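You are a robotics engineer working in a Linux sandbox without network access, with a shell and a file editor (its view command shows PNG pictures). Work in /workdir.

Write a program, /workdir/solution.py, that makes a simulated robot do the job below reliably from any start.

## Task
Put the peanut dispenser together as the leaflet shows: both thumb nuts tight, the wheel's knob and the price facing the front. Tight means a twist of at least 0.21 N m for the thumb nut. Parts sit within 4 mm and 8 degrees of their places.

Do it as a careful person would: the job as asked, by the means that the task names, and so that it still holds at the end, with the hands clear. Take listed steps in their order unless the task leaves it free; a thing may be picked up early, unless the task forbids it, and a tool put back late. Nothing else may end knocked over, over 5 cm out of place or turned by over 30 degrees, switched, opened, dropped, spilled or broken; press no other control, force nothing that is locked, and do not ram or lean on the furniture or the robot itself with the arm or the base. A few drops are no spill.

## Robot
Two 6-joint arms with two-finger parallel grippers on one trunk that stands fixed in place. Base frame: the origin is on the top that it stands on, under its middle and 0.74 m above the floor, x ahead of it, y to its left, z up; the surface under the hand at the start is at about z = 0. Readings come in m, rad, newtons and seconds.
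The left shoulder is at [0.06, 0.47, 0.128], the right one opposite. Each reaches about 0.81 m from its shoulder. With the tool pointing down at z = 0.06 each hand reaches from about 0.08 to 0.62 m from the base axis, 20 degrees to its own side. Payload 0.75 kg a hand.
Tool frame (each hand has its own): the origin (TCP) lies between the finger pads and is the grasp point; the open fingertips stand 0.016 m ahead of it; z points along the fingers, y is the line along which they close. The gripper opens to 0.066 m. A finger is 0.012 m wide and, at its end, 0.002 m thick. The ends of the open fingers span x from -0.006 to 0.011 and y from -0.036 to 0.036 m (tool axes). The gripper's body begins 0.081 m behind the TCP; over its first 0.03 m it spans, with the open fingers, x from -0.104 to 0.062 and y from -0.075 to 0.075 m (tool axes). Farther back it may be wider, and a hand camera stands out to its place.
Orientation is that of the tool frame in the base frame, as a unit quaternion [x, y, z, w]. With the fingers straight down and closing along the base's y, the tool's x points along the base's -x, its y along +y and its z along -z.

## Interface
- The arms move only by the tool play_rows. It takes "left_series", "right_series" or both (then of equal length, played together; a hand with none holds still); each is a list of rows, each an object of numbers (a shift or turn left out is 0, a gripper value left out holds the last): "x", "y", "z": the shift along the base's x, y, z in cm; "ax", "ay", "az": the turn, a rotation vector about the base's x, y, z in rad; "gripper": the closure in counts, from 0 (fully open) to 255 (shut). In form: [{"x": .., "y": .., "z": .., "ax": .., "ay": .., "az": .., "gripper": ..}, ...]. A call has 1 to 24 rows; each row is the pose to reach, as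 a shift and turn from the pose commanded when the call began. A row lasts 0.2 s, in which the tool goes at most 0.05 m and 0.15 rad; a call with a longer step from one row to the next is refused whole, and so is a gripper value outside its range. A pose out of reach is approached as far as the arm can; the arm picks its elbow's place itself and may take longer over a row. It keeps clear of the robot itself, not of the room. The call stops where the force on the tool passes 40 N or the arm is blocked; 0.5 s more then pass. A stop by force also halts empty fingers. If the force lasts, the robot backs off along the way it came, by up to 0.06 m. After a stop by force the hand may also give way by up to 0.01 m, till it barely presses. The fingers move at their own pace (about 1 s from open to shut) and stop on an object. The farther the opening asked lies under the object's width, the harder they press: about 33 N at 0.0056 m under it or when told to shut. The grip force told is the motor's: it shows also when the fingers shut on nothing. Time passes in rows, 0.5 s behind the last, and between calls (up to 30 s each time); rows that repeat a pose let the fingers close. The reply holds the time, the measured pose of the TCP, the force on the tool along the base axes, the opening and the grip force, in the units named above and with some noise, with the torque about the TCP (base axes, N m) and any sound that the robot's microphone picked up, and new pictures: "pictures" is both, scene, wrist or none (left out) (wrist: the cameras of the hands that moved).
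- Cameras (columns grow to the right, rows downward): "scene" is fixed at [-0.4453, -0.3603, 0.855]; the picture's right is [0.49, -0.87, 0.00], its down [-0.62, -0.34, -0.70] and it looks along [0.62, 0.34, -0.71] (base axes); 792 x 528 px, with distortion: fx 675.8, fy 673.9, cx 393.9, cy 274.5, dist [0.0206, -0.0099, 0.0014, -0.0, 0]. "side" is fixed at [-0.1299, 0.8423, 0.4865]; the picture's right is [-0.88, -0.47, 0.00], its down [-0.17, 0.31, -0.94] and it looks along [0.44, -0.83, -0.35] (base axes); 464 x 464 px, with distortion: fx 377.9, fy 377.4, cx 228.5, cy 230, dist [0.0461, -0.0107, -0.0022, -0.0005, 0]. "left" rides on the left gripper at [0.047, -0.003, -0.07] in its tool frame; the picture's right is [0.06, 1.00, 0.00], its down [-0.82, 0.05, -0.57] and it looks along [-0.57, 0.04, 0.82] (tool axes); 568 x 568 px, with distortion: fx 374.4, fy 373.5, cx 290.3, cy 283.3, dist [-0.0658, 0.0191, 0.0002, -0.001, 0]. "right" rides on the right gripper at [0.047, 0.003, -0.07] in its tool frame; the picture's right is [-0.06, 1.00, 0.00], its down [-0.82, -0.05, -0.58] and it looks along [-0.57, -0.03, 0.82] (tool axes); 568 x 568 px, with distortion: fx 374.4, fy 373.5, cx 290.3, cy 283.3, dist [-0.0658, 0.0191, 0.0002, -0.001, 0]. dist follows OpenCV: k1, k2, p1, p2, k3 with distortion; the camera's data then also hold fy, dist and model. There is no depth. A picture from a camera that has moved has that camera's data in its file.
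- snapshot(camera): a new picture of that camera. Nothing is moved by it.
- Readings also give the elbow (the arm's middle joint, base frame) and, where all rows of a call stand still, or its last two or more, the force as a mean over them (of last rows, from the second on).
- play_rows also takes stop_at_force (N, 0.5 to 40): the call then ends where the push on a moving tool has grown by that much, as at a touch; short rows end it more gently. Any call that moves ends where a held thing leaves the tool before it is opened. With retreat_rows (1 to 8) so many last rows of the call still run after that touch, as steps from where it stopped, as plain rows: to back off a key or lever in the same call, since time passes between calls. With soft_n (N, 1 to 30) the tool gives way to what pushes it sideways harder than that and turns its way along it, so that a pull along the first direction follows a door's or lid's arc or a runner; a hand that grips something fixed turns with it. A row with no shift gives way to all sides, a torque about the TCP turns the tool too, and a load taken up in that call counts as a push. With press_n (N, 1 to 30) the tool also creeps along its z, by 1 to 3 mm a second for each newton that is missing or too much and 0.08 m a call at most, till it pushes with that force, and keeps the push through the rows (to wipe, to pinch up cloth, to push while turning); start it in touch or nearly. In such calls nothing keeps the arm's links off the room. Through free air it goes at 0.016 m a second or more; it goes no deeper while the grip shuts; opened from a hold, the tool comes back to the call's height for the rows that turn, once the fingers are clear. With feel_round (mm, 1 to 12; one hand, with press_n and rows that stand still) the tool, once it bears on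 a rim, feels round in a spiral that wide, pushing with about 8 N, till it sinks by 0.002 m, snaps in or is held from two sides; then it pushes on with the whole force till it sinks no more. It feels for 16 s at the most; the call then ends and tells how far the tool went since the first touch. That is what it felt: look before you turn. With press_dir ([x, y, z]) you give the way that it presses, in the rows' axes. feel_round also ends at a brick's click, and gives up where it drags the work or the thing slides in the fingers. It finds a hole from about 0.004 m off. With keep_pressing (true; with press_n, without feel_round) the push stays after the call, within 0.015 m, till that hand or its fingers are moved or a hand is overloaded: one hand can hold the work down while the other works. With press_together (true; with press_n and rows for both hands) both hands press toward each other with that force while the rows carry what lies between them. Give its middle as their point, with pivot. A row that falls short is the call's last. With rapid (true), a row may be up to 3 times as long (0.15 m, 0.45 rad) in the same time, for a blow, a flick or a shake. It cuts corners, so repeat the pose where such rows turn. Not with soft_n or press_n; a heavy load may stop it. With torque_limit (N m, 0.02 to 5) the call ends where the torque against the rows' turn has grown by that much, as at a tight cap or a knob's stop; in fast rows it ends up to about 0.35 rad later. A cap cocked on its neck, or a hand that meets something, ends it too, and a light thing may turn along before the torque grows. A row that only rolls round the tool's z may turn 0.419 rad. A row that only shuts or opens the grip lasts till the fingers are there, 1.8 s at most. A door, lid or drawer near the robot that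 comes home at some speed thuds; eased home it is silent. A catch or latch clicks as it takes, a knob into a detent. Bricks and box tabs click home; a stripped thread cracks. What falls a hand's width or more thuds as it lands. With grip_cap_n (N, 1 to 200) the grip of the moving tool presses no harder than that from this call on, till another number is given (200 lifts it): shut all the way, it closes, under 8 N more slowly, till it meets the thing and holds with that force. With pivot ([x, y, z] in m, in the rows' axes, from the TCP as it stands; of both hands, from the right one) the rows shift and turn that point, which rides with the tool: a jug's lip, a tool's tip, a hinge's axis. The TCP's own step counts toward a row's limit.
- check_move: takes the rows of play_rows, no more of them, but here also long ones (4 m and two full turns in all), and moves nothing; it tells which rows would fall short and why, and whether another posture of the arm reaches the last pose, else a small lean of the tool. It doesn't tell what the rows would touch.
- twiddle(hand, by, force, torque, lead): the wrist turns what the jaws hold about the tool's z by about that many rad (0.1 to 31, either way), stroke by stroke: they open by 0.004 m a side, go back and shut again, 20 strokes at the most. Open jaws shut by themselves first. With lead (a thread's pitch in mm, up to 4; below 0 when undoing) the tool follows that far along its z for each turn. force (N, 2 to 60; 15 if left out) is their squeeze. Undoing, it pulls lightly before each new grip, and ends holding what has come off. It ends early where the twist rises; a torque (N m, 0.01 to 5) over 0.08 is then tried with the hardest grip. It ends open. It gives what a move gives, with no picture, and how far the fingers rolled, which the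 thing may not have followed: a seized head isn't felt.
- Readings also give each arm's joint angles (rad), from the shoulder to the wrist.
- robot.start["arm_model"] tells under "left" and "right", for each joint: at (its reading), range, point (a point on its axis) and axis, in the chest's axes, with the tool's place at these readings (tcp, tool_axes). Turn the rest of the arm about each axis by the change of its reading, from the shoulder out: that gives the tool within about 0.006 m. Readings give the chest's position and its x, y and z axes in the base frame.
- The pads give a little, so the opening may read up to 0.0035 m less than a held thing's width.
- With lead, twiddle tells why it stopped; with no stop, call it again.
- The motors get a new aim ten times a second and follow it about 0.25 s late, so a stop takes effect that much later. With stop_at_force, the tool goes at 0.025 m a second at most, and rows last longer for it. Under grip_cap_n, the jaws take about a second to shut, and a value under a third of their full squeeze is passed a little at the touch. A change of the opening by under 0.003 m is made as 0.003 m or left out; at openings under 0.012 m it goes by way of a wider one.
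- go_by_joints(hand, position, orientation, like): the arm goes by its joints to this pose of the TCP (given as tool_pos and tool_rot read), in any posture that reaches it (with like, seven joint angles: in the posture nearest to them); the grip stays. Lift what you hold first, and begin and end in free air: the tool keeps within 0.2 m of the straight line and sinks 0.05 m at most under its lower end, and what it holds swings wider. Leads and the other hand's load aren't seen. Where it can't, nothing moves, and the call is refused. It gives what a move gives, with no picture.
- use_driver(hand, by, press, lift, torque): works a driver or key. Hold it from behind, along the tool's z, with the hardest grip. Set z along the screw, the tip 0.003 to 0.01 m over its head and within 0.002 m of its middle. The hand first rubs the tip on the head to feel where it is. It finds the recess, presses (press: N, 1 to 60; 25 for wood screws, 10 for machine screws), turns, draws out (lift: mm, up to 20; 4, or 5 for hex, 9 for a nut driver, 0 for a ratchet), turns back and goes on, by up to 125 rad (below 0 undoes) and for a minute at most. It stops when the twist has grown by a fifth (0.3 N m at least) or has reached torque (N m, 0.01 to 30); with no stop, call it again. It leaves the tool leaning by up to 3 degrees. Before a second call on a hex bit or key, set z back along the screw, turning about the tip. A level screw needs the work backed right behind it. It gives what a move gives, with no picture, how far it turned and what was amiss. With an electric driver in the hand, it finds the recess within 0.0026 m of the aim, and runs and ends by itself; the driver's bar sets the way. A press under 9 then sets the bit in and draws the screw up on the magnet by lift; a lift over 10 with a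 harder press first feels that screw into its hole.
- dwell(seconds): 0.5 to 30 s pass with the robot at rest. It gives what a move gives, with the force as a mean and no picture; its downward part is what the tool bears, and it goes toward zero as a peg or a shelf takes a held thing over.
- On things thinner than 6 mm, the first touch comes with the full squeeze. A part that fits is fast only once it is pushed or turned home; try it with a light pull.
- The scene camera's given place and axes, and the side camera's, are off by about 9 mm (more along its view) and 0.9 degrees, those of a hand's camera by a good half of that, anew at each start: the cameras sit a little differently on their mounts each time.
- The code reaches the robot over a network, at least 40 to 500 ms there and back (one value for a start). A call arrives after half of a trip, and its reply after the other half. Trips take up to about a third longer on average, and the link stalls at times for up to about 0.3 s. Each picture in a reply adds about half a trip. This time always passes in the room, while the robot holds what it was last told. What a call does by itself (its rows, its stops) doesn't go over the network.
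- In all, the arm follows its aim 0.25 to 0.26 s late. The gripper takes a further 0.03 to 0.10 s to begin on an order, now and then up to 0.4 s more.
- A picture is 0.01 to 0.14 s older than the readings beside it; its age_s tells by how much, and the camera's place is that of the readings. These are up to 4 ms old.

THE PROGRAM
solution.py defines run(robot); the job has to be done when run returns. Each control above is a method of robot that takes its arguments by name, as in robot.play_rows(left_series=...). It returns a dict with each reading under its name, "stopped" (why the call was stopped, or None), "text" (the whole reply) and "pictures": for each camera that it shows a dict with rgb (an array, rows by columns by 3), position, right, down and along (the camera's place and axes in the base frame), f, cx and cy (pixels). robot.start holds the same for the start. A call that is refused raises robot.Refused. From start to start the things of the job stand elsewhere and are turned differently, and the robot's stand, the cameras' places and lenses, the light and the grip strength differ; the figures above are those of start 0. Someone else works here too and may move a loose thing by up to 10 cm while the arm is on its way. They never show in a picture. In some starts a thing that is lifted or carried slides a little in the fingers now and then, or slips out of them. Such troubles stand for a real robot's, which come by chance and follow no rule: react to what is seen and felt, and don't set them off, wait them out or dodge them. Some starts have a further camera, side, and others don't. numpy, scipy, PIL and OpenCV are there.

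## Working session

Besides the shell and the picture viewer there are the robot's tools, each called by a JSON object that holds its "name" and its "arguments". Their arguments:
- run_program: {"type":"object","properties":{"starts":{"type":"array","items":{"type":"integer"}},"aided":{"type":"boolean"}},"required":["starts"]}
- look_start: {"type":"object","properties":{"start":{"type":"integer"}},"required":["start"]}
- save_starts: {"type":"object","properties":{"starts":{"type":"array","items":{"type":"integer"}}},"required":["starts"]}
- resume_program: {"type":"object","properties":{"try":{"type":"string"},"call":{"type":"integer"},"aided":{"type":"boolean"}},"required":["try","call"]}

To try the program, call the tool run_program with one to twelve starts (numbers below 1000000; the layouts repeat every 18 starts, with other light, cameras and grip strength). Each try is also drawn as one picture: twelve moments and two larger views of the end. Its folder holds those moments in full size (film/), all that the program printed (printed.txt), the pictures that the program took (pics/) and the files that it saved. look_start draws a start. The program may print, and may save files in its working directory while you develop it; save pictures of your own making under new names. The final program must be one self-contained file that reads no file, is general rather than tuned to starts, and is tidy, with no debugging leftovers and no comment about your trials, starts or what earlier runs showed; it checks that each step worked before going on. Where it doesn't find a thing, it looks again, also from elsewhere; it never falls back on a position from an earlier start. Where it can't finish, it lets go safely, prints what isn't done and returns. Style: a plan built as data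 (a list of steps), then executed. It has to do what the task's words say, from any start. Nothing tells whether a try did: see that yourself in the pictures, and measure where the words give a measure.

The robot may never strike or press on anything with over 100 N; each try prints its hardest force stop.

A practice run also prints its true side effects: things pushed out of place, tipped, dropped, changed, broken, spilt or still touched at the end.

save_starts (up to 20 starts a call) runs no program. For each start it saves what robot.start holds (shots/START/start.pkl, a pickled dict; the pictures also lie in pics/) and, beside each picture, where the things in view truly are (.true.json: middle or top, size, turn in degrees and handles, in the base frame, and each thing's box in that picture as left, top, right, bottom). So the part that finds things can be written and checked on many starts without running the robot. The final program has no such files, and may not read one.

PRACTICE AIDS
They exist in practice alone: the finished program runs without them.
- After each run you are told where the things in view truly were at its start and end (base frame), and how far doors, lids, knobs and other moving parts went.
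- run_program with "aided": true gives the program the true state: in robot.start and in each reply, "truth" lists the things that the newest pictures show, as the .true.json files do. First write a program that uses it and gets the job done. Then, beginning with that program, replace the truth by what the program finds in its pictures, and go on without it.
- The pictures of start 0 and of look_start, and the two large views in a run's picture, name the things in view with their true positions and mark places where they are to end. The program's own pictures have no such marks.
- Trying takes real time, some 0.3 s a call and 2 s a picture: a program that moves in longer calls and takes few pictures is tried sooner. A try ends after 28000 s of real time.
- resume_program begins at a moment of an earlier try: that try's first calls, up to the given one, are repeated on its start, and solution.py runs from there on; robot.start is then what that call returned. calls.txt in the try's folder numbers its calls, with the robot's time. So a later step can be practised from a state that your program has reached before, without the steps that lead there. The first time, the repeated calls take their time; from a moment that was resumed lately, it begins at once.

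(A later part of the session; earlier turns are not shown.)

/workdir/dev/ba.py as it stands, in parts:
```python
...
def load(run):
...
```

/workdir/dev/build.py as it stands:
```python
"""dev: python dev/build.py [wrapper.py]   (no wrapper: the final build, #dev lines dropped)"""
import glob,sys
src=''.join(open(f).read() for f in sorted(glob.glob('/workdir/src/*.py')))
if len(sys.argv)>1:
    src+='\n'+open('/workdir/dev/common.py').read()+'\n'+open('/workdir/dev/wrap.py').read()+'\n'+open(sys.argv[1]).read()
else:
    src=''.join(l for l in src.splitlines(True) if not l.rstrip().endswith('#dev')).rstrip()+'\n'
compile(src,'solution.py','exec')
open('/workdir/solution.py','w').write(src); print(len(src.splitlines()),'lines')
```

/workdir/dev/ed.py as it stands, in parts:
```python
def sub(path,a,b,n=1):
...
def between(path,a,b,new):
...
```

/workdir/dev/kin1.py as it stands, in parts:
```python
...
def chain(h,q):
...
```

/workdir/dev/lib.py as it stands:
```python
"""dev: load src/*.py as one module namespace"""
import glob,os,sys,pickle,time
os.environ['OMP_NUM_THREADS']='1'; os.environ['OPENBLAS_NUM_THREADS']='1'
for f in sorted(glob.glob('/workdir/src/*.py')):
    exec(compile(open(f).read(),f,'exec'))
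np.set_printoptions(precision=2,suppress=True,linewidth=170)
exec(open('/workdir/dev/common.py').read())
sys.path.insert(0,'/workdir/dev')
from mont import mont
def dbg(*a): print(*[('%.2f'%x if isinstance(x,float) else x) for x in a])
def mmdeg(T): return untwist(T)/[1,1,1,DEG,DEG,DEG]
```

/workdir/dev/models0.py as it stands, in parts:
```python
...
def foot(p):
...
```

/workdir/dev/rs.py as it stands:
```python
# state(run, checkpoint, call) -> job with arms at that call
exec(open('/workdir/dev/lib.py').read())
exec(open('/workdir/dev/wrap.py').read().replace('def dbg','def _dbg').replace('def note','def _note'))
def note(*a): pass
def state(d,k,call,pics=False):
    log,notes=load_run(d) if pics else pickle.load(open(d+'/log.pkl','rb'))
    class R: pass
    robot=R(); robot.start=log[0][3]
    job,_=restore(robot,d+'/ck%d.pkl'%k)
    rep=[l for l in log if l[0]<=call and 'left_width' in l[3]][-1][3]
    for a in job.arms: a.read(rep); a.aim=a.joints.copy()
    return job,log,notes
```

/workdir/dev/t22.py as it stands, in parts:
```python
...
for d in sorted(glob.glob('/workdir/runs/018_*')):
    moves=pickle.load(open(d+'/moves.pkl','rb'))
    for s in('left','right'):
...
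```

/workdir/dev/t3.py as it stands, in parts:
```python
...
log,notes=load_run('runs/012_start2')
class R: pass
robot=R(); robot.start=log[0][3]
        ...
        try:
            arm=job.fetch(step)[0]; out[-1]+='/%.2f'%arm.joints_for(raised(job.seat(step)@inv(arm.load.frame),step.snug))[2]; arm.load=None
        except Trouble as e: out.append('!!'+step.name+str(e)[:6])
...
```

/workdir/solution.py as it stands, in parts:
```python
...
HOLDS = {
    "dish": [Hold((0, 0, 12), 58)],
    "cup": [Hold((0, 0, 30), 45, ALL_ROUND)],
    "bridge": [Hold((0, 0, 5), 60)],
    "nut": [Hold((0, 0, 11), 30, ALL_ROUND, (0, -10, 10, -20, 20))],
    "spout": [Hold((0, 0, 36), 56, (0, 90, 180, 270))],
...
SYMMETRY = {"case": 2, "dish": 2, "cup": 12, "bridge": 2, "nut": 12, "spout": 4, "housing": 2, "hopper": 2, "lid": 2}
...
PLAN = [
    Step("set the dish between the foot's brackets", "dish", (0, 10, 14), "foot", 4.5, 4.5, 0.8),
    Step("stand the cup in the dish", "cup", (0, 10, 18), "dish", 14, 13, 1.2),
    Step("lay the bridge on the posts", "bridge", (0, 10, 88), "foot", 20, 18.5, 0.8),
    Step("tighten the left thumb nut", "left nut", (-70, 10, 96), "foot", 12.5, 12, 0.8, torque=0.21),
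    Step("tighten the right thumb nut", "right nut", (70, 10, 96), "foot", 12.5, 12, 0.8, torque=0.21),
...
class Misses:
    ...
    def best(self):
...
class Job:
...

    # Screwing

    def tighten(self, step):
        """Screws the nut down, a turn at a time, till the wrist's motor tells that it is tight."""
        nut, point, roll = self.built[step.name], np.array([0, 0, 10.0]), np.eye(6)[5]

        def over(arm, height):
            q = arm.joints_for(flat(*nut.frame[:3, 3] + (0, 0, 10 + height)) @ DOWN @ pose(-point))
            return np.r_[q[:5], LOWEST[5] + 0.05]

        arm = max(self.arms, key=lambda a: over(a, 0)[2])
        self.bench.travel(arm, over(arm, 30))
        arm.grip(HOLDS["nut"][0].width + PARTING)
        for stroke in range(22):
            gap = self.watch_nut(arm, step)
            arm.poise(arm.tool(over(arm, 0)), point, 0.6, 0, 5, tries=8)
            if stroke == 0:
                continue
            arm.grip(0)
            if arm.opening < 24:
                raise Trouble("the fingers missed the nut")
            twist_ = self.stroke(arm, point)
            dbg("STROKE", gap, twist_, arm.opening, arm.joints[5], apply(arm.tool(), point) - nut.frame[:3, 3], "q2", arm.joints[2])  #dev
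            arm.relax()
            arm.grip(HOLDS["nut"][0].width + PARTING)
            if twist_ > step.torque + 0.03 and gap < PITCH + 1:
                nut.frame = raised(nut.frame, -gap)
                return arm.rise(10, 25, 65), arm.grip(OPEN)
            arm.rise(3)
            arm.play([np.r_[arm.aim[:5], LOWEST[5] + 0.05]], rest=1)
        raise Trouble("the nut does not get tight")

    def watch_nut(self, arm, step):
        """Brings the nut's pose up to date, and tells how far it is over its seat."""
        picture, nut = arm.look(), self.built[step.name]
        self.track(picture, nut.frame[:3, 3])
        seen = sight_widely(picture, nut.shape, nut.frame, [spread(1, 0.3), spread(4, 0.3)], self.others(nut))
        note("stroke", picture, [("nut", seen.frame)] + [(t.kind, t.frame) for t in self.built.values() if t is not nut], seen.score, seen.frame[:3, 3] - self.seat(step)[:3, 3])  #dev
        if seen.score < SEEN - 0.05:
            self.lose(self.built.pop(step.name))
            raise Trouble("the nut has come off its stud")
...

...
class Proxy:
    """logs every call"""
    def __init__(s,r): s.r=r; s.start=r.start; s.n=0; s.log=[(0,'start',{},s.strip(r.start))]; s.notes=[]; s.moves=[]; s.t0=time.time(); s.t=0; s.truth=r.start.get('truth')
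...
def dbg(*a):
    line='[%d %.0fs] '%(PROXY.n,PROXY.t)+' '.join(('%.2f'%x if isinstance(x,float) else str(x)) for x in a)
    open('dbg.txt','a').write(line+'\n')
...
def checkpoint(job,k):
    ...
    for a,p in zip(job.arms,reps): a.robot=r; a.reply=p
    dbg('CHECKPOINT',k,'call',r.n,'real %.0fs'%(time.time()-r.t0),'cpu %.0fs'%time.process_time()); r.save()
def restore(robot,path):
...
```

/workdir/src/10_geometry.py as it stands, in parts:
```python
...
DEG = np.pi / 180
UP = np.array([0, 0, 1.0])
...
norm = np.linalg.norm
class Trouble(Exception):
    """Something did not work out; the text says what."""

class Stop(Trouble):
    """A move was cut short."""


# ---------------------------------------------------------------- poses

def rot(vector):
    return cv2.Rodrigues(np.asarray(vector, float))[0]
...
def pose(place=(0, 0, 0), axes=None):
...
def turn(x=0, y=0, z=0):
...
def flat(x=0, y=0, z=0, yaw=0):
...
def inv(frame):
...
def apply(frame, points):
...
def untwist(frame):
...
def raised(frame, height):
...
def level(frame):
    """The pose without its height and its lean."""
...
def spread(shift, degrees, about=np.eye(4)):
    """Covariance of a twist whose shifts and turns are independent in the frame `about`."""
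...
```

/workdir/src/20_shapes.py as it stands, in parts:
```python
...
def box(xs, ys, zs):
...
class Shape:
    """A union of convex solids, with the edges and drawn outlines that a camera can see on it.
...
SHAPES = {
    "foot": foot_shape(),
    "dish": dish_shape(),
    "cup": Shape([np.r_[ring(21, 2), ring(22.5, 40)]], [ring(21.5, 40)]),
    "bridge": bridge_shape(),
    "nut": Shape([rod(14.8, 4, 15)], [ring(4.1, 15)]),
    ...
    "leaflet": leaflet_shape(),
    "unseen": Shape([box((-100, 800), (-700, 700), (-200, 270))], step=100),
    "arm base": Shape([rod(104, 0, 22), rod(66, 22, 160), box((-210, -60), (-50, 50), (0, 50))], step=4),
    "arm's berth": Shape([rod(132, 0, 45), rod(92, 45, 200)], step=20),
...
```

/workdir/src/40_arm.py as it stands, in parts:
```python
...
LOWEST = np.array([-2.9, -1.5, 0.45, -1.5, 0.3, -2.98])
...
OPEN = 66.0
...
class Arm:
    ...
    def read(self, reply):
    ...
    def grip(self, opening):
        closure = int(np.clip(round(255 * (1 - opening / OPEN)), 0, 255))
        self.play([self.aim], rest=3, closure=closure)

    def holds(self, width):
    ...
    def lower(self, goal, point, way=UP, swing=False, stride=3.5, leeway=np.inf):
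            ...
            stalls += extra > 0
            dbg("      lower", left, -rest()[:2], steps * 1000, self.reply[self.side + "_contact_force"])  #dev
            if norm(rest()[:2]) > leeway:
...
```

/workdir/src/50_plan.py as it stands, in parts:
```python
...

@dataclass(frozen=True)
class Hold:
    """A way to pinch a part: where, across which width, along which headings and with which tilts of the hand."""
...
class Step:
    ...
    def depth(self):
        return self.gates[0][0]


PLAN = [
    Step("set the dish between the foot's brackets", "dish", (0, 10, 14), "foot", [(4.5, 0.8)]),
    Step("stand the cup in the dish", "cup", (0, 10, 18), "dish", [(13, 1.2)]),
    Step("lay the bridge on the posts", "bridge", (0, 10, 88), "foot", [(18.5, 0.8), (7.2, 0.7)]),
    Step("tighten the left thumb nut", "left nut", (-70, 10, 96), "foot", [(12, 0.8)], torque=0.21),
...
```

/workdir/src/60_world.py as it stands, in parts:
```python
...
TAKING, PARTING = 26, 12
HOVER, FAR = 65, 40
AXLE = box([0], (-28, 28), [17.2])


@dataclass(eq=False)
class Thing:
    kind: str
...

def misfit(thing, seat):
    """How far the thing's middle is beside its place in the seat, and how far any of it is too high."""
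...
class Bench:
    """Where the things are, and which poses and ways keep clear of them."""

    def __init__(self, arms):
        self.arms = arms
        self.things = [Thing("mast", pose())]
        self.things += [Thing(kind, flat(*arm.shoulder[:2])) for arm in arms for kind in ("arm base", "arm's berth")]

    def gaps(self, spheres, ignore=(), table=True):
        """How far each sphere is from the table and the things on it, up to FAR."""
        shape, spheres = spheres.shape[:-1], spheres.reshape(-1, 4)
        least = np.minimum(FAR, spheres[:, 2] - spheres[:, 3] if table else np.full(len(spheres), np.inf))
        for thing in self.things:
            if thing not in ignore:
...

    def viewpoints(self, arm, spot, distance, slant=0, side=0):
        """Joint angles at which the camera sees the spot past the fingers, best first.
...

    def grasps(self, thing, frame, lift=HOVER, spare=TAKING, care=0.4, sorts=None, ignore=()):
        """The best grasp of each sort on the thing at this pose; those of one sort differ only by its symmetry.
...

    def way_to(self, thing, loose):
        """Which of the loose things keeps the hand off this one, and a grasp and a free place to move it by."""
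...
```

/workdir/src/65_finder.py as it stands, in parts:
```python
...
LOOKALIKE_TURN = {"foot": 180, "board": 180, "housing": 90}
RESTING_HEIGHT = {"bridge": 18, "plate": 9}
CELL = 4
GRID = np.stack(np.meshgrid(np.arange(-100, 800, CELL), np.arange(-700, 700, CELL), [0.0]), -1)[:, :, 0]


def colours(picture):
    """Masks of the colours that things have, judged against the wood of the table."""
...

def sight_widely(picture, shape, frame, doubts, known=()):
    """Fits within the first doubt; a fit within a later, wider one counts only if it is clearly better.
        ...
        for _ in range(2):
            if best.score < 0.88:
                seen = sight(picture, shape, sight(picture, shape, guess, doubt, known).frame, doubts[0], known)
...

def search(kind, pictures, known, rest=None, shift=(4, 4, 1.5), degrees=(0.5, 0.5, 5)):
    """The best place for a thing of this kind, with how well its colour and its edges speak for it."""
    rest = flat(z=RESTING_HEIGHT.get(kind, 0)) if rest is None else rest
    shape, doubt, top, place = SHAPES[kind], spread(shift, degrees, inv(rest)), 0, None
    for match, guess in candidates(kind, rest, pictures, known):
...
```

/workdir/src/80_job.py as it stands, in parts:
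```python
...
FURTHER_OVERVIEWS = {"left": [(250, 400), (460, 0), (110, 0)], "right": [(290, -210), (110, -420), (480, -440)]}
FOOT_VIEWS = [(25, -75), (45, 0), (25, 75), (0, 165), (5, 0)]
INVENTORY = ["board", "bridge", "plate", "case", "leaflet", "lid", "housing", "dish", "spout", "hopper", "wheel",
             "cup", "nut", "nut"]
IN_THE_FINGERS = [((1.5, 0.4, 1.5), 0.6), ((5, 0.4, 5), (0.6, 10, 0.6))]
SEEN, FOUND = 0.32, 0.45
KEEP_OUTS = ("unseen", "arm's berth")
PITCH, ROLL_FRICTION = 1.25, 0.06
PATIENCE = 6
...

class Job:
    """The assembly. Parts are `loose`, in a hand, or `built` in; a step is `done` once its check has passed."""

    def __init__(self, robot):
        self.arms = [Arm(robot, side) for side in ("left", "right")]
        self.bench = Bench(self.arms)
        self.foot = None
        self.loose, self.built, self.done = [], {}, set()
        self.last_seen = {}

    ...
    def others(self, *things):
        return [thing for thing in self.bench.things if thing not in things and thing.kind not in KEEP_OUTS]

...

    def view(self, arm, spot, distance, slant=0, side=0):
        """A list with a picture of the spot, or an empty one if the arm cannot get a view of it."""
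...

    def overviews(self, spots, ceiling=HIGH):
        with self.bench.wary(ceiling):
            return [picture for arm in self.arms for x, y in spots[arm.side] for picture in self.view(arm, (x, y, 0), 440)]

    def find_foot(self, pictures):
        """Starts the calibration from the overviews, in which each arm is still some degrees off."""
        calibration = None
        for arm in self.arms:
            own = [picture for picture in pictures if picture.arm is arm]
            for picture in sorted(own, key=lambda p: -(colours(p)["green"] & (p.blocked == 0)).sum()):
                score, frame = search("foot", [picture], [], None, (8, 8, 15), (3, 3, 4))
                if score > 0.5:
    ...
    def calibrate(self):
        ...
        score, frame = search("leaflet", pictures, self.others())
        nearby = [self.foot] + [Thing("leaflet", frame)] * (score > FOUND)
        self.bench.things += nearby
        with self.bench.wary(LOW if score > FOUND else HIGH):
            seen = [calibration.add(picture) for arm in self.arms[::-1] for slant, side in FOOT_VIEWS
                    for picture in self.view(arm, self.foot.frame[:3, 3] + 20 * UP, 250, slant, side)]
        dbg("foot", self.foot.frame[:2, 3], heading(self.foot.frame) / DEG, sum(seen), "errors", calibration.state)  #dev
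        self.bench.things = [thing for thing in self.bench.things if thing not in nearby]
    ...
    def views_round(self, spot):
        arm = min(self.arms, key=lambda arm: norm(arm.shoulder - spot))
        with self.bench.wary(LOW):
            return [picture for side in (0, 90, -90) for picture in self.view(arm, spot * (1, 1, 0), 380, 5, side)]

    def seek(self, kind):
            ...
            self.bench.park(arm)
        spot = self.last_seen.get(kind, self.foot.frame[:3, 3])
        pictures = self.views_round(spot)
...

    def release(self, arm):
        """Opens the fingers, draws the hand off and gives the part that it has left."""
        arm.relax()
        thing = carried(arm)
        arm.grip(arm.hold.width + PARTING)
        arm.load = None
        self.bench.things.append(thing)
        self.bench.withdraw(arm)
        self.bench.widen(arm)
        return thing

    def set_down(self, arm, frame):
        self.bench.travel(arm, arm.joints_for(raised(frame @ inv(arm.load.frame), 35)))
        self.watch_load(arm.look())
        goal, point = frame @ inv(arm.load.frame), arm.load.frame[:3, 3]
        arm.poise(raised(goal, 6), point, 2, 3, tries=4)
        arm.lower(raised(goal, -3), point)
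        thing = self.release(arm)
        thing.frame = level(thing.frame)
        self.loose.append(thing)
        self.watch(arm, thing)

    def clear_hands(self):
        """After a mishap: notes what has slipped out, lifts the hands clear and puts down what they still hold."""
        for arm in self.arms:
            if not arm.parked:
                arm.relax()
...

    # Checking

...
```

```bash
cd /workdir && cat > /tmp/e1.py <<'EOF'
exec(open('dev/ed.py').read())
sub('10','''class Stop(Trouble):
    """A move was cut short."""
''','''class Stop(Trouble):
    """A move was cut short."""


class Astray(Trouble):
    """The dispenser does not show where it was last seen."""
''')
sub('20','''    "unseen": Shape([box((-100, 800), (-700, 700), (-200, 270))], step=100),
''','')
sub('40','''        closure = int(np.clip(round(255 * (1 - opening / OPEN)), 0, 255))
        self.play([self.aim], rest=3, closure=closure)
''','''        opening = min(opening, OPEN)
        if abs(opening - self.opening) > 1:
            self.play([self.aim], rest=3, closure=int(255 * (1 - opening / OPEN)))
''')
sub('50','''@dataclass
class Step:''','''@dataclass(eq=False)
class Step:''')
sub('50','''        return self.gates[0][0]
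''','''        return self.gates[0][0]

    @property
    def perch(self):
        """How far over its seat the part rests once it is let go: a nut stays on top of its thread."""
        return 7 if self.torque else 0
''')
sub('60','''HOVER, FAR = 65, 40
''','''HOVER, FAR = 65, 40
LOW, HIGH = 120, 270
''')
sub('60','''def misfit(thing, seat):''','''def carried(arm):
    return Thing(arm.load.kind, arm.tool() @ arm.load.frame)


def misfit(thing, seat):''')
sub('60','''    """Where the things are, and which poses and ways keep clear of them."""

    def __init__(self, arms):
        self.arms = arms
''','''    """Where the things are, and which poses and ways keep clear of them.

    Up to the `ceiling` things may stand that have not been seen, so that space counts as cramped.
    """

    def __init__(self, arms):
        self.arms, self.ceiling = arms, 0
''')
sub('60','''        least = np.minimum(FAR, spheres[:, 2] - spheres[:, 3] if table else np.full(len(spheres), np.inf))
''','''        heights = spheres[:, 2] - spheres[:, 3] if table else np.full(len(spheres), np.inf)
        least = np.minimum(heights, (heights - self.ceiling).clip(6, FAR))
''')
between('60','    def viewpoints(','    def grasps(','''    def viewpoint(self, arm, spot, distance, slant, side):
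        """Joint angles at which the camera sees the spot past the fingers, if there are any.

        The line of sight should lean by `slant` degrees, and run `side` degrees off the arm's own way.
        """
        outward = np.arctan2(*(spot - arm.shoulder)[1::-1])
        sight = arm.stated_mount[:3, 3] + distance * np.array([-np.sin(22 * DEG), 0, np.cos(22 * DEG)])
        choices = sorted(product(range(-165, 166, 15), range(-20, 61, 5)),
                         key=lambda c: abs(c[0] - side) + 3 * abs(c[1] - slant))
        for bearing, leaning in choices:
            frame = flat(*spot, outward + bearing * DEG) @ DOWN @ turn(y=(22 - leaning) * DEG) @ pose(-sight)
            if arm.ease(frame) > 0.03 and self.room(arm, [frame], OPEN)[0] > 25:
                return arm.joints_for(frame)
        return None

    def view(self, arm, spot, distance, slant=0, side=0, ceiling=LOW):
        """A list with a picture of the spot, or an empty one if the arm cannot get a view of it."""
        self.ceiling = ceiling
        try:
            joints = self.viewpoint(arm, np.array(spot, float), distance, slant, side)
            if joints is None:
                return []
            self.travel(arm, joints)
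        finally:
            self.ceiling = 0
        arm.grip(OPEN)
        return [arm.look()]

''')
sub('60','''    def way_to(self''','''    def moves(self, thing, step, seat, may_stop):
        """Ways to start the thing toward its seat: the cost, the thing, the first two grasps, and a stopover or None."""
        picks = self.grasps(thing, thing.frame)
        places = self.grasps(thing, seat, step.depth + 25, PARTING, care=2)
        places = {sort: grasp for sort, grasp in places.items() if grasp.tilt >= 0 or not step.blind}
        hides_seat = step.blind and norm((thing.frame - seat)[:3, 3]) < 100
        cost, pick, place = best_pair(picks, {} if hides_seat else places)
        yield cost, thing, pick, place, None
        if may_stop and picks and places and cost > 1:
            cost, pick, place, frame = self.stopover(thing, picks, places)
            yield cost + 0.4, thing, pick, place, frame

    def resting_place(self, arm):
        """The nearest free place where the arm can stand what it holds."""
        kind = arm.load.kind
        for place in self.free_places(kind, arm.tool()[:3, 3]):
            for yaw in np.arange(0, 2 * np.pi, 2 * np.pi / SYMMETRY.get(kind, 1)):
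                tool = place @ flat(yaw=yaw) @ inv(arm.load.frame)
                if min(arm.ease(tool), arm.ease(raised(tool, HOVER))) > 0.15:
                    tips, rest = self.clearance(arm, tool, arm.hold.width + TAKING)
                    if tips > -3 and rest > 8:
                        return tool @ arm.load.frame
        raise Trouble(f"there is no free place for the {kind}")

    def way_to(self''')
sub('65','''RESTING_HEIGHT = {"bridge": 18, "plate": 9}
''','''RESTING_HEIGHT = {"bridge": 18, "plate": 9}
TIPPED = {"cup": [(0, 88)], "spout": [(0, 66), (0, 90)], "housing": [(90, 0), (0, 90)],
          "hopper": [(90, 0), (0, 53), (0, 90)]}
''')
sub('65','''def colours(picture):''','''def rests(kind):
    """The poses in which a thing may be found: on the drying board if it is kept there, upright, or tipped over."""
    on_board = [flat(z=RESTING_HEIGHT[kind])] if kind in RESTING_HEIGHT else []
    tipped = [turn(x * DEG, y * DEG) for x, y in TIPPED.get(kind, ())]
    return on_board + [pose()] + [raised(t, -apply(t, SHAPES[kind].hull.points)[:, 2].min()) for t in tipped]


def colours(picture):''')
sub('65','def sight_widely(picture, shape, frame, doubts, known=()):','def sight_widely(picture, shape, frame, doubts, known=(), enough=0.88):')
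sub('65','if best.score < 0.88:','if best.score < enough:')
sub('65','''def search(kind, pictures, known, rest=None, shift=(4, 4, 1.5), degrees=(0.5, 0.5, 5)):
    """The best place for a thing of this kind, with how well its colour and its edges speak for it."""
    rest = flat(z=RESTING_HEIGHT.get(kind, 0)) if rest is None else rest
''','''def search(kind, pictures, known, rest=pose(), shift=(4, 4, 1.5), degrees=(0.5, 0.5, 5)):
    """The best place for a thing of this kind, with how well its colour and its edges speak for it."""
''')
sub('80','''KEEP_OUTS = ("unseen", "arm's berth")
''','')
sub('80','''FOOT_VIEWS = [(25, -75), (45, 0), (25, 75), (0, 165), (5, 0)]
''','''FOOT_VIEWS = [(25, -75), (45, 0), (25, 75), (0, 165), (5, 0)]
CHECK_VIEWS = [(50, 30), (25, 60), (45, -30)]
''')
sub('80','''        self.bench = Bench(self.arms)
''','''        self.bench = Bench(self.arms)
        self.mishaps = (Trouble, robot.Refused)
''')
sub('80','thing.kind not in KEEP_OUTS','''thing.kind != "arm's berth"''')
between('80','    def view(self, arm','    def find_foot(','''    def overviews(self, spots, ceiling=HIGH):
        return [picture for arm in self.arms for x, y in spots[arm.side]
                for picture in self.bench.view(arm, (x, y, 0), 440, ceiling=ceiling)]

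''')
sub('80','search("foot", [picture], [], None, (8, 8, 15), (3, 3, 4))','search("foot", [picture], [], pose(), (8, 8, 15), (3, 3, 4))')
sub('80','''        with self.bench.wary(LOW if score > FOUND else HIGH):
            seen = [calibration.add(picture) for arm in self.arms[::-1] for slant, side in FOOT_VIEWS
                    for picture in self.view(arm, self.foot.frame[:3, 3] + 20 * UP, 250, slant, side)]
''','''        distance, ceiling = (250, LOW) if score > FOUND else (400, HIGH)
        seen = [calibration.add(picture) for arm in self.arms[::-1] for angles in FOOT_VIEWS
                for picture in self.bench.view(arm, self.foot.frame[:3, 3] + 20 * UP, distance, *angles, ceiling)]
''')
sub('80','''        with self.bench.wary(LOW):
            return [picture for side in (0, 90, -90) for picture in self.view(arm, spot * (1, 1, 0), 380, 5, side)]
''','''        return [picture for side in (0, 90, -90) for picture in self.bench.view(arm, spot * (1, 1, 0), 380, 5, side)]
''')
sub('80','''        for arm in self.arms:
            self.bench.park(arm)
        spot = self.last_seen''','''        spot = self.last_seen''')
between('80','    def release(self, arm):','    def clear_hands(','''    def release(self, arm):
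        """Opens the fingers a little, and gives the part that they have let go."""
        arm.relax()
        thing = carried(arm)
        arm.grip(arm.hold.width + PARTING)
        arm.load = None
        self.bench.things.append(thing)
        return thing

    def draw_off(self, arm):
        self.bench.withdraw(arm)
        self.bench.widen(arm)

    def set_down(self, arm, frame):
        self.bench.travel(arm, arm.joints_for(raised(frame @ inv(arm.load.frame), 35)))
        self.watch_load(arm.look())
        goal, point = frame @ inv(arm.load.frame), arm.load.frame[:3, 3]
        arm.poise(raised(goal, 6), point, 2, 3, tries=4)
        arm.lower(raised(goal, -3), point)
        thing = self.release(arm)
        thing.frame = level(thing.frame)
        self.loose.append(thing)
        self.draw_off(arm)
        self.watch(arm, thing)

''')
between('80','    # Checking',None,'''    # Screwing

    def tighten(self, step):
        """Screws the nut down, a turn at a time, till the wrist's motor tells that it is tight."""
        def over(arm, height):
            q = arm.joints_for(flat(*nut.frame[:3, 3] + (10 + height) * UP) @ DOWN @ pose(-point))
            return np.r_[q[:5], LOWEST[5] + 0.05]

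        def centre():
            self.watch_nut(arm, step)
            arm.poise(arm.tool(over(arm, 0)), point, 0.6, 0, 5, tries=8)

        nut, point, width = self.built[step.name], PINCH * UP, HOLDS["nut"][0].width
        arm = max(self.arms, key=lambda arm: over(arm, 0)[2])
        self.bench.travel(arm, over(arm, 30))
        arm.grip(width + PARTING)
        centre()
        for _ in range(20):
            centre()
            gap = (nut.frame - self.seat(step))[2, 3]
            arm.grip(0)
            if not arm.holds(width):
                raise Trouble("the fingers missed the nut")
            torque = screw(arm, point)
            dbg("STROKE", gap, torque, arm.opening, arm.joints[5], apply(arm.tool(), point) - nut.frame[:3, 3], "q2", arm.joints[2])  #dev
            arm.relax()
            arm.grip(width + PARTING)
            if torque > step.torque + 0.03 and gap < PITCH + 1:
                nut.frame = raised(nut.frame, -gap)
                return self.draw_off(arm)
            self.bench.withdraw(arm, [3])
            arm.play([np.r_[arm.aim[:5], LOWEST[5] + 0.05]], rest=1)
        raise Trouble("the nut does not get tight")

    def watch_nut(self, arm, step):
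        picture, nut = arm.look(), self.built[step.name]
        self.track(picture, nut.frame[:3, 3], [nut])
        seen = sight_widely(picture, nut.shape, nut.frame, [spread(1, 0.3), spread(4, 0.3)], self.others(nut))
        note("stroke", picture, [("nut", seen.frame)] + [(t.kind, t.frame) for t in self.built.values() if t is not nut], seen.score, seen.frame[:3, 3] - self.seat(step)[:3, 3])  #dev
        if seen.score < SEEN:
            raise Trouble("the nut does not show on its stud")
        nut.frame = flat(*seen.frame[:3, 3])

    # Checking

    def views_of(self, things):
        """Pictures of these things from round the dispenser's front, each taken only when it is asked for."""
        cloud = np.concatenate([thing.cloud for thing in things])
        spot, distance = (cloud.min(0) + cloud.max(0)) / 2, 240 + 0.55 * np.ptp(cloud[:, 2])
        for (slant, side), arm in product(CHECK_VIEWS, self.arms):
            yield from self.bench.view(arm, spot, distance, slant, side * np.sign(arm.shoulder[1]))

    def sight_in_seat(self, picture, step):
        """Fits the step's part near its seat. Gives the fit, and whether that shows the part sitting right."""
        thing, seat = self.built[step.name], self.seat(step)
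        perch = np.clip((thing.frame - seat)[2, 3], 0, step.perch)
        doubts = [spread((1, 1, 1.5 + perch), 0.7), spread(3, 3), spread(6, 7)]
        seen = sight_widely(picture, thing.shape, raised(seat, perch), doubts, self.others(thing), enough=0.65)
        aside, high = misfit(Thing(thing.kind, seen.frame), seat)
        note("placed", picture, [(thing.kind, seen.frame)], seen.score, seen.count, aside, high, mmdeg(inv(seat) @ seen.frame))  #dev
        return seen, seen.score > SEEN and aside < 3.6 and high < (step.depth - 1.5 if step.torque else 2.5)

    def inspect(self, steps, spot, pictures):
        """Goes through the pictures till each step's part has shown in its seat, or bears one that has.

        A part that shows elsewhere counts as loose again, and one that does not show where it should as lost.
        """
        doubted, sightings = list(steps), {step: [] for step in steps}
        for picture in pictures:
            self.track(picture, spot, [self.built[step.name] for step in doubted])
            for step in list(doubted):
                seen, right = self.sight_in_seat(picture, step)
                if seen.count > 50:
                    sightings[step].append(seen)
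                    if right:
                        self.settle(step, seen.frame)
                        doubted.remove(step)
            for step in steps[::-1]:
                if step not in doubted:
                    doubted = [other for other in doubted if other.name != step.host]
            if not doubted:
                return
        amiss = [step for step in doubted if sightings[step] or step.name not in self.done]
        for step in steps:
            if step in amiss or step.host not in self.built:
                self.take_out(step, max(sightings[step], key=lambda seen: seen.score, default=None))
        if amiss:
            raise Trouble("not in its seat: the " + ", the ".join(step.name for step in amiss))

    def settle(self, step, frame):
        """Notes where a newly placed part sits. Its top shows best, and what is neither nut nor wheel stands upright."""
        if step.name not in self.done:
            thing, seat = self.built[step.name], self.seat(step)
            upright = seat @ level(inv(seat) @ frame @ flat(z=thing.shape.high[2]))
            thing.frame = frame if step.kind in ("nut", "wheel") else upright

    def take_out(self, step, seen):
        thing = self.built.pop(step.name)
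        self.done.discard(step.name)
        if seen and seen.score > SEEN:
            thing.frame = seen.frame
            self.loose.append(thing)
        else:
            self.lose(thing)

    def review(self):
        """Looks the whole dispenser over."""
        steps = [step for step in PLAN if step.name in self.built]
        try:
            self.inspect(steps, self.foot.frame[:3, 3] + 50 * UP, self.views_of(self.built.values()))
        except Astray:
            self.seek_dispenser()
            raise

    # The steps

    def do(self, step):
        if step.name not in self.built:
            arm, trim = self.fetch(step)
            self.insert(step, arm, trim)
            thing = self.built[step.name] = self.release(arm)
            self.draw_off(arm)
            self.inspect([step], self.seat(step)[:3, 3], chain([arm.look()], self.views_of([thing])))
        if step.torque:
            self.tighten(step)
        self.done.add(step.name)

    def assemble(self):
        """Works through the plan. After a mishap, and at the end, the hands are cleared and the work is reviewed."""
        setbacks, shaken = Counter(), False
        while True:
            task = self.pending[0].text if self.pending else "look the work over"
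            try:
                if shaken or not self.pending:
                    self.clear_hands()
                    self.review()
                    shaken = False
                if not self.pending:
                    return
                checkpoint(self)  #dev
                self.do(self.pending[0])
            except self.mishaps as mishap:
                print(f"While trying to {task}: {mishap}.")
                dbg("TROUBLE", mishap)  #dev
                shaken, setbacks[task] = True, setbacks[task] + 1
                if setbacks[task] >= PATIENCE:
                    raise

    def leave(self):
        """Puts down whatever is still held and takes the arms out of the way."""
        for _ in range(3):
            try:
                self.clear_hands()
                for arm in sorted(self.arms, key=lambda arm: arm.parked):
                    self.bench.park(arm)
                return
            except self.mishaps as mishap:
                print(f"While leaving: {mishap}.")


def run(robot):
    job = Job(robot)
    try:
        job.survey()
        job.assemble()
        print("The dispenser is put together.")
    except job.mishaps as mishap:
        print(f"Giving up: {mishap}.")
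    job.leave()
    for step in job.pending:
        print(f"Not done: {step.text}.")
''')
sub('80','''class Job:
''','''def screw(arm, point):
    """Rolls the gripped nut on by most of a turn, pressing it down lightly. Gives the twist reached if it met a stop."""
    sink = SHOULDER / arm.radius(point)
    arm.play([arm.taut(arm.joints, SHOULDER) + sink * 1.5])
    try:
        for end in (-0.2, HIGHEST[5] - 0.5):
            arm.play([arm.aim + ROLL * (end - arm.aim[5]) + sink * PITCH / 2], torque_limit=0.15)
        return 0.0
    except Stop as stop:
        if "torque" not in str(stop):
            raise
    arm.play([arm.taut(arm.joints) + ROLL * 0.02])
    torques = [0.0]
    while len(torques) < 11 and np.mean(torques[-2:]) < 0.33:
        arm.play([arm.aim + ROLL * 0.04], rest=2)
        torques.append(abs(arm.reply[arm.side + "_ft_torque"][2]) - ROLL_FRICTION)
    dbg("   twists", np.array(torques))  #dev
    return max(np.convolve(torques, [0.5, 0.5]))


class Job:
''')
sub('80','''                for arm in sorted(self.arms, key=lambda arm: arm.parked):
''','''                for arm in self.arms:
''')
EOF
python /tmp/e1.py && cat > dev/wrap.py <<'EOF'
import pickle,time
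np.set_printoptions(precision=2,suppress=True,linewidth=170)
class Proxy:
    """logs every call"""
    def __init__(s,r): s.r=r; s.start=r.start; s.n=0; s.log=[(0,'start',{},s.strip(r.start))]; s.notes=[]; s.moves=[]; s.t0=time.time(); s.t=0; s.truth=r.start.get('truth'); s.ck=0
    def strip(s,rep):
        rep=dict(rep); rep['pictures']={k:{a:b for a,b in v.items() if a!='rgb'} for k,v in (rep.get('pictures') or {}).items()}; return rep
    def __getattr__(s,name):
        f=getattr(s.r,name)
        if not callable(f) or isinstance(f,type): return f
        def g(**kw):
            rep=f(**kw); s.n+=1; s.log.append((s.n,name,kw,s.strip(rep))); s.t=rep.get('time_s',s.t)
            for v in (rep.get('pictures') or {}).values(): v['call']=s.n
            if rep.get('truth'): s.truth=rep['truth']
            return rep
        return g
    def save(s): pickle.dump((s.log,s.notes),open('log.pkl','wb')); pickle.dump(s.moves,open('moves.pkl','wb'))
PROXY=None
def dbg(*a):
    line='[%d %.0fs] '%(PROXY.n,PROXY.t)+' '.join(('%.2f'%x if isinstance(x,float) else str(x)) for x in a)
    open('dbg.txt','a').write(line+'\n')
def mmdeg(T): return untwist(T)/[1,1,1,DEG,DEG,DEG]
def note(tag,picture,items,*info):
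    dbg(tag,*[i[0] for i in items[:1]],*info)
    PROXY.notes.append((tag,picture.call,picture.arm.side,None,[(k,inv(picture.frame)@f) for k,f in items],[round(x,2) for x in info if isinstance(x,float)]))
def checkpoint(job):
    r=PROXY; k=r.ck; r.ck+=1
    arms=[{kk:v for kk,v in a.__dict__.items() if kk not in('hold','robot','load')} for a in job.arms]
    for a in arms: a['reply']={kk:v for kk,v in a['reply'].items() if kk!='pictures'}
    st=dict(arms=arms,things=[(t.kind,t.frame) for t in job.bench.things],loose=[job.bench.things.index(t) for t in job.loose],built={n:job.bench.things.index(t) for n,t in job.built.items()},done=job.done,last_seen=job.last_seen)
    pickle.dump(st,open('ck%d.pkl'%k,'wb'))
    dbg('CHECKPOINT',k,job.pending[0].name if job.pending else 'end','call',r.n,'real %.0fs'%(time.time()-r.t0),'cpu %.0fs'%time.process_time()); r.save()
def restore(robot,path):
    st=pickle.load(open(path,'rb'))
    global Arm
    real=Arm; Arm=lambda robot,side: object.__new__(real)
    init=Bench.__init__; Bench.__init__=lambda s,arms: s.__dict__.update(arms=arms,ceiling=0)
    job=Job(robot); Arm=real; Bench.__init__=init
    for a,d in zip(job.arms,st['arms']): a.trim=pose(); a.hold=a.load=None; a.__dict__.update(d); a.robot=robot; a.drag=np.zeros((2,6)) if np.shape(getattr(a,'drag',0))!=(2,6) else a.drag
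    job.bench.things=[Thing(*t) for t in st['things']]; job.loose=[job.bench.things[i] for i in st['loose']]; job.built={n:job.bench.things[i] for n,i in st['built'].items()}; job.foot=job.built['foot']
    job.done=st.get('done',set(job.built)-{'foot'}); job.last_seen=st.get('last_seen',{})
    return job
def record(arm,before,batch): PROXY.moves.append((PROXY.n,arm.side,before,arm.aim.copy(),np.array(batch),arm.joints,arm.load.kind if arm.load else None,arm.reply[arm.side+'_contact_force']))
EOF
cat > dev/w_main.py <<'EOF'
RESUME=None
real_run=run
def run(robot):
    global PROXY, Job
    robot=PROXY=Proxy(robot)
    try:
        if RESUME:
            job=restore(robot,RESUME); job.survey=lambda:None; Job=lambda robot:job
        real_run(robot)
        dbg('END','real %.0fs'%(time.time()-robot.t0),'cpu %.0fs'%time.process_time())
    except Exception as e:
        import traceback; dbg(traceback.format_exc()); print('CRASHED',repr(e))
    finally: robot.save()
EOF
sed -i 's/class R: pass/class R:\n        Refused=KeyError/; s/job,_=restore/job=restore/' dev/rs.py
sed -i 's/^class R: pass/class R: Refused=KeyError/; s/step.snug/step.gates[-1][0]/' dev/t3.py
python dev/build.py dev/w_main.py && time python dev/t3.py 0 1 2
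```

```text
2063 lines
0 4s dis:r10/1.74 cup:r0/1.54 bri:l40/1.45 le:r20/1.47 ri:r0/1.71 spo:r10/1.61 hou:r10/1.46 whe:r30/1.67 hop:r20/1.40 lid:r50/1.46 pla:l30/1.76
1 5s dis:l0> dis:r10/1.39 cup:r20/1.52 bri:l40/1.53 le:l20/1.45 ri:r0/1.37 spo:r20/1.43 hou:r40/1.42 whe:r10> whe:r-20/1.26 hop:r40/1.43 lid:r40/1.33 pla:l40/1.98
2 14s dis:l0> dis:r10/1.74 cup:r0/1.54 bri:l40/1.45 le:r20/1.47 ri:r0/1.71 spo:r0/1.46 hou:r40/1.98 whe:r-10/1.50 hop:r20/1.40 lid:r30/1.44 pla:l30/1.76
real	0m24.017s
user	0m23.788s
sys	0m0.124s
```

```bash
cd /workdir && nproc && free -g | head -2 && (for s in "3 4 5 6" "7 8 9 10" "11 12 13" "14 15 16 17"; do python dev/t3.py $s & done; wait) 2>&1 | sort -n
```

```text
2
               total        used        free      shared  buff/cache   available
Mem:               3           0           3           0           0           3
3 7s dis:r10/1.74 cup:r0/1.54 bri:l40/1.45 le:r20/1.47 ri:r0/1.71 spo:r0/1.46 hou:r10/1.46 whe:r-10/1.50 hop:r20/1.40 lid:r30/1.44 pla:l30/1.76
4 9s dis:l0> dis:r10/1.74 cup:r0/1.54 bri:l40/1.45 le:r20/1.47 ri:r0/1.71 spo:r0/1.46 hou:r20/1.55 whe:r-20/1.58 hop:r20/1.40 lid:r30/1.44 pla:l30/1.76
5 14s dis:l0> dis:r10/1.39 cup:l0> cup:r20/1.52 bri:l40/1.53 le:l20/1.45 ri:r0/1.37 spo:r20/1.43 hou:r40/1.42 whe:r-20/1.26 hop:r40/1.43 lid:r0> lid:r40/1.33 pla:l40/1.98
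6 17s dis:l0> dis:r10/1.74 cup:r0/1.54 bri:l40/1.45 le:r20/1.47 ri:r0/1.71 spo:r0/1.46 hou:r0/1.36 whe:r-10/1.50 hop:r20/1.40 lid:r30/1.43 pla:l30/1.76
7 10s dis:r10/1.39 cup:r20/1.52 bri:l40/1.53 le:l20/1.45 ri:r0/1.37 spo:r20/1.43 hou:r-20/1.18 whe:r30/1.37 hop:r40/1.43 lid:r50/1.47 pla:l40/1.98
8 10s dis:l10/1.23 cup:l20/1.39 bri:l20/1.32 le:l10/1.43 ri:r0/1.52 spo:r-20/1.55 hou:r30/1.41 whe:r20/1.36 hop:r30/1.39 lid:r40/1.44 pla:l30/1.96
9 14s dis:l0> dis:r10/1.39 cup:r20/1.52 bri:l40/1.53 le:l20/1.45 ri:l0> ri:r0/1.37 spo:r20/1.43 hou:r20/1.20 whe:r30/1.37 hop:r40/1.43 lid:r50/1.47 pla:l40/1.98
10 10s dis:l0> dis:r10/1.39 cup:r20/1.52 bri:l40/1.53 le:l20/1.45 ri:r0/1.37 spo:r-20/1.41 hou:r40/1.42 whe:r30/1.37 hop:r40/1.43 lid:r50/1.47 pla:l40/1.98
11 61s dis:l0> dis:r10/1.60 cup:l0> cup:r0/1.40 bri:l40/1.30 le:r20/1.32 ri:r0/1.57 spo:r0/1.31 hou:r20/1.45 whe:r-40/1.68 hop:r30/1.42 lid:r40/1.53 pla:l40/1.80
12 5s dis:l20> dis:r10/1.74 cup:r0/1.54 bri:l40/1.45 le:r20/1.47 ri:r0/1.71 spo:r-10/1.59 hou:r0/1.36 whe:r-10/1.50 hop:r20/1.40 lid:r30/1.43 pla:l30/1.76
13 20s dis:l10/1.56 cup:l0/1.36 bri:l10/1.45 le:l0/1.52 ri:l20/1.28 spo:r0> spo:l10/1.43 hou:r0> hou:l-20/1.39 whe:r10> whe:l-20/1.46 hop:r0> hop:l30/1.39 lid:r0> lid:l40/1.49 pla:l40/2.27
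14 24s dis:l0> dis:r10/1.74 cup:r0/1.54 bri:l40/1.45 le:r20/1.47 ri:r0/1.71 spo:r0/1.46 hou:r40/1.98 hop:r0> whe:r0/1.44 hop:r20/1.40 lid:r30/1.43 pla:l30/1.76
15 10s dis:l0> dis:r10/1.39 cup:r10/1.35 bri:l40/1.53 le:l20/1.45 ri:r0/1.37 spo:r20/1.43 hou:r40/1.42 whe:r-20> whe:r30/1.37 hop:r40/1.43 lid:r50/1.47 pla:l40/1.98
16 7s dis:r10/1.74 cup:r0/1.54 bri:l40/1.45 le:r20/1.47 ri:r0/1.71 spo:r0/1.46 hou:r10/1.46 whe:r-10/1.50 hop:r20/1.40 lid:r30/1.44 pla:l30/1.76
17 5s dis:l0> dis:r10/1.74 cup:r0/1.54 bri:l40/1.45 le:r20/1.47 ri:r0/1.71 spo:r10/1.61 hou:r0/1.36 whe:r-10/1.50 hop:r20/1.40 lid:r30/1.44 pla:l30/1.76
```

```bash
cd /workdir && cp -r src backup/src_019 && python dev/build.py dev/w_main.py && df -h /workdir | tail -1 && du -sh runs
```

```text
2063 lines
/dev/vda        252G  3.1G   79G   4% /
1.6G	runs
```

{"name": "run_program", "arguments": {"starts": [31,24]}}

```text
start 31: the program ran to its end; ended at 52 s after 25 calls; force stops 0; side effects: none; picture: runs/019_start31/film.png
truly, at the start (base frame, m): catch dish middle [0.24, 0.3, 0.009], turned -135.0 degrees; measuring cup middle [0.132, 0.101, 0.02], turned -96.0 degrees; dispenser bridge middle [0.424, 0.333, 0.022], turned -92.0 degrees; price plate middle [0.494, 0.33, 0.03], turned -92.0 degrees; dispenser spout middle [0.265, -0.121, 0.021], turned -100.0 degrees; wheel housing middle [0.152, -0.294, 0.025], turned 3.0 degrees; paddle wheel middle [0.414, -0.101, 0.017], turned -58.0 degrees; clear hopper middle [0.438, -0.267, 0.054], turned -48.0 degrees; hopper lid middle [0.32, -0.346, 0.017], turned -80.0 degrees; thumb nut middle [0.202, 0.091, 0.008], turned -70.0 degrees; thumb nut middle [0.173, 0.001, 0.008], turned -1.0 degrees; dispenser foot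 middle [0.33, 0.07, 0.054], turned -90.0 degrees; drying board middle [0.447, 0.332, 0.009], turned -92.0 degrees; dispenser leaflet middle [0.664, 0.39, 0.133], turned -85.0 degrees; peanut case middle [0.605, -0.26, 0.065], turned -95.0 degrees
truly, at the end (base frame, m): catch dish middle [0.24, 0.3, 0.009], turned -135.0 degrees; measuring cup middle [0.132, 0.101, 0.02], turned -96.0 degrees; dispenser bridge middle [0.424, 0.333, 0.022], turned -92.0 degrees; price plate middle [0.494, 0.33, 0.03], turned -92.0 degrees; dispenser spout middle [0.265, -0.121, 0.021], turned -100.0 degrees; wheel housing middle [0.152, -0.294, 0.025], turned 3.0 degrees; paddle wheel middle [0.414, -0.101, 0.017], turned -58.0 degrees; clear hopper middle [0.438, -0.267, 0.054], turned -48.0 degrees; hopper lid middle [0.32, -0.346, 0.017], turned -80.0 degrees; thumb nut middle [0.202, 0.091, 0.008], turned -70.0 degrees; thumb nut middle [0.173, 0.001, 0.008], turned -1.0 degrees; drying board middle [0.447, 0.332, 0.009], turned -92.0 degrees
CRASHED TypeError("can't multiply sequence by non-int of type 'numpy.bool'")

start 24: the program ran to its end; ended at 50 s after 25 calls; force stops 0; side effects: none; picture: runs/019_start24/film.png
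truly, at the start (base frame, m): catch dish middle [0.143, 0.197, 0.009], turned 43.0 degrees; measuring cup middle [0.148, 0.033, 0.02], turned 162.0 degrees; dispenser bridge middle [0.306, 0.178, 0.022], turned -87.0 degrees; price plate middle [0.376, 0.181, 0.03], turned -87.0 degrees; dispenser spout middle [0.411, -0.054, 0.021], turned -108.0 degrees; wheel housing middle [0.466, -0.212, 0.025], turned -41.0 degrees; paddle wheel middle [0.216, -0.263, 0.017], turned -177.0 degrees; clear hopper middle [0.369, -0.366, 0.054], turned -93.0 degrees; hopper lid middle [0.233, -0.441, 0.017], turned 131.0 degrees; thumb nut middle [0.164, -0.074, 0.008], turned 34.0 degrees; thumb nut middle [0.106, -0.09, 0.008], turned -132.0 degrees; drying board middle [0.328, 0.179, 0.009], turned -87.0 degrees; dispenser foot middle [0.28, -0.08, 0.054], turned -90.0 degrees; dispenser leaflet middle [0.585, 0.137, 0.133], turned -85.0 degrees; peanut case middle [0.555, -0.41, 0.065], turned -95.0 degrees
truly, at the end (base frame, m): catch dish middle [0.143, 0.197, 0.009], turned 43.0 degrees; measuring cup middle [0.148, 0.033, 0.02], turned 162.0 degrees; dispenser bridge middle [0.306, 0.178, 0.022], turned -87.0 degrees; price plate middle [0.376, 0.181, 0.03], turned -87.0 degrees; dispenser spout middle [0.411, -0.054, 0.021], turned -108.0 degrees; wheel housing middle [0.466, -0.212, 0.025], turned -41.0 degrees; paddle wheel middle [0.216, -0.263, 0.017], turned -177.0 degrees; clear hopper middle [0.369, -0.366, 0.054], turned -93.0 degrees; hopper lid middle [0.233, -0.441, 0.017], turned 131.0 degrees; thumb nut middle [0.164, -0.074, 0.008], turned 34.0 degrees; thumb nut middle [0.106, -0.09, 0.008], turned -132.0 degrees; peanut case middle [0.555, -0.41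, 0.065], turned -95.0 degrees; drying board middle [0.328, 0.179, 0.009], turned -87.0 degrees
CRASHED TypeError("can't multiply sequence by non-int of type 'numpy.bool'")
```

```bash
cd /workdir && cat > /tmp/e1.py <<'EOF'
exec(open('dev/ed.py').read())
sub('80','''        nearby = [self.foot] + [Thing("leaflet", frame)] * (score > FOUND)
''','''        nearby = [self.foot, Thing("leaflet", frame)] if score > FOUND else [self.foot]
''')
EOF
python /tmp/e1.py && python dev/build.py dev/w_main.py && rm -rf runs/019_*
```

```text
2063 lines
```

{"name": "run_program", "arguments": {"starts": [31]}}

```text
start 31: the program ran to its end; ended at 2192 s after 1110 calls; force stops 0; side effects: none; picture: runs/020_start31/film.png
truly, at the start (base frame, m): catch dish middle [0.24, 0.3, 0.009], turned -135.0 degrees; measuring cup middle [0.132, 0.101, 0.02], turned -96.0 degrees; dispenser bridge middle [0.424, 0.333, 0.022], turned -92.0 degrees; price plate middle [0.494, 0.33, 0.03], turned -92.0 degrees; dispenser spout middle [0.265, -0.121, 0.021], turned -100.0 degrees; wheel housing middle [0.152, -0.294, 0.025], turned 3.0 degrees; paddle wheel middle [0.414, -0.101, 0.017], turned -58.0 degrees; clear hopper middle [0.438, -0.267, 0.054], turned -48.0 degrees; hopper lid middle [0.32, -0.346, 0.017], turned -80.0 degrees; thumb nut middle [0.202, 0.091, 0.008], turned -70.0 degrees; thumb nut middle [0.173, 0.001, 0.008], turned -1.0 degrees; dispenser foot middle [0.33, 0.07, 0.054], turned -90.0 degrees; drying board middle [0.447, 0.332, 0.009], turned -92.0 degrees; dispenser leaflet middle [0.664, 0.39, 0.133], turned -85.0 degrees; peanut case middle [0.605, -0.26, 0.065], turned -95.0 degrees
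truly, at the end (base frame, m): catch dish middle [0.341, 0.069, 0.023], turned -90.0 degrees; measuring cup middle [0.342, 0.069, 0.038], turned -34.0 degrees; dispenser bridge middle [0.34, 0.069, 0.092], turned 90.0 degrees; price plate middle [0.277, 0.131, 0.042], turned -90.0 degrees; dispenser spout middle [0.339, 0.069, 0.091], turned 90.0 degrees; wheel housing middle [0.339, 0.069, 0.129], turned 90.0 degrees; paddle wheel middle [0.332, 0.07, 0.138], turned -90.0 degrees; clear hopper middle [0.339, 0.069, 0.2], turned 89.0 degrees; hopper lid middle [0.339, 0.069, 0.263], turned 89.0 degrees; thumb nut middle [0.34, 0.14, 0.103], turned 180.0 degrees; thumb nut middle [0.34, 0.0, 0.103], turned 13.0 degrees; drying board middle [0.447, 0.332, 0.009], turned -92.0 degrees
The dispenser is put together.
```

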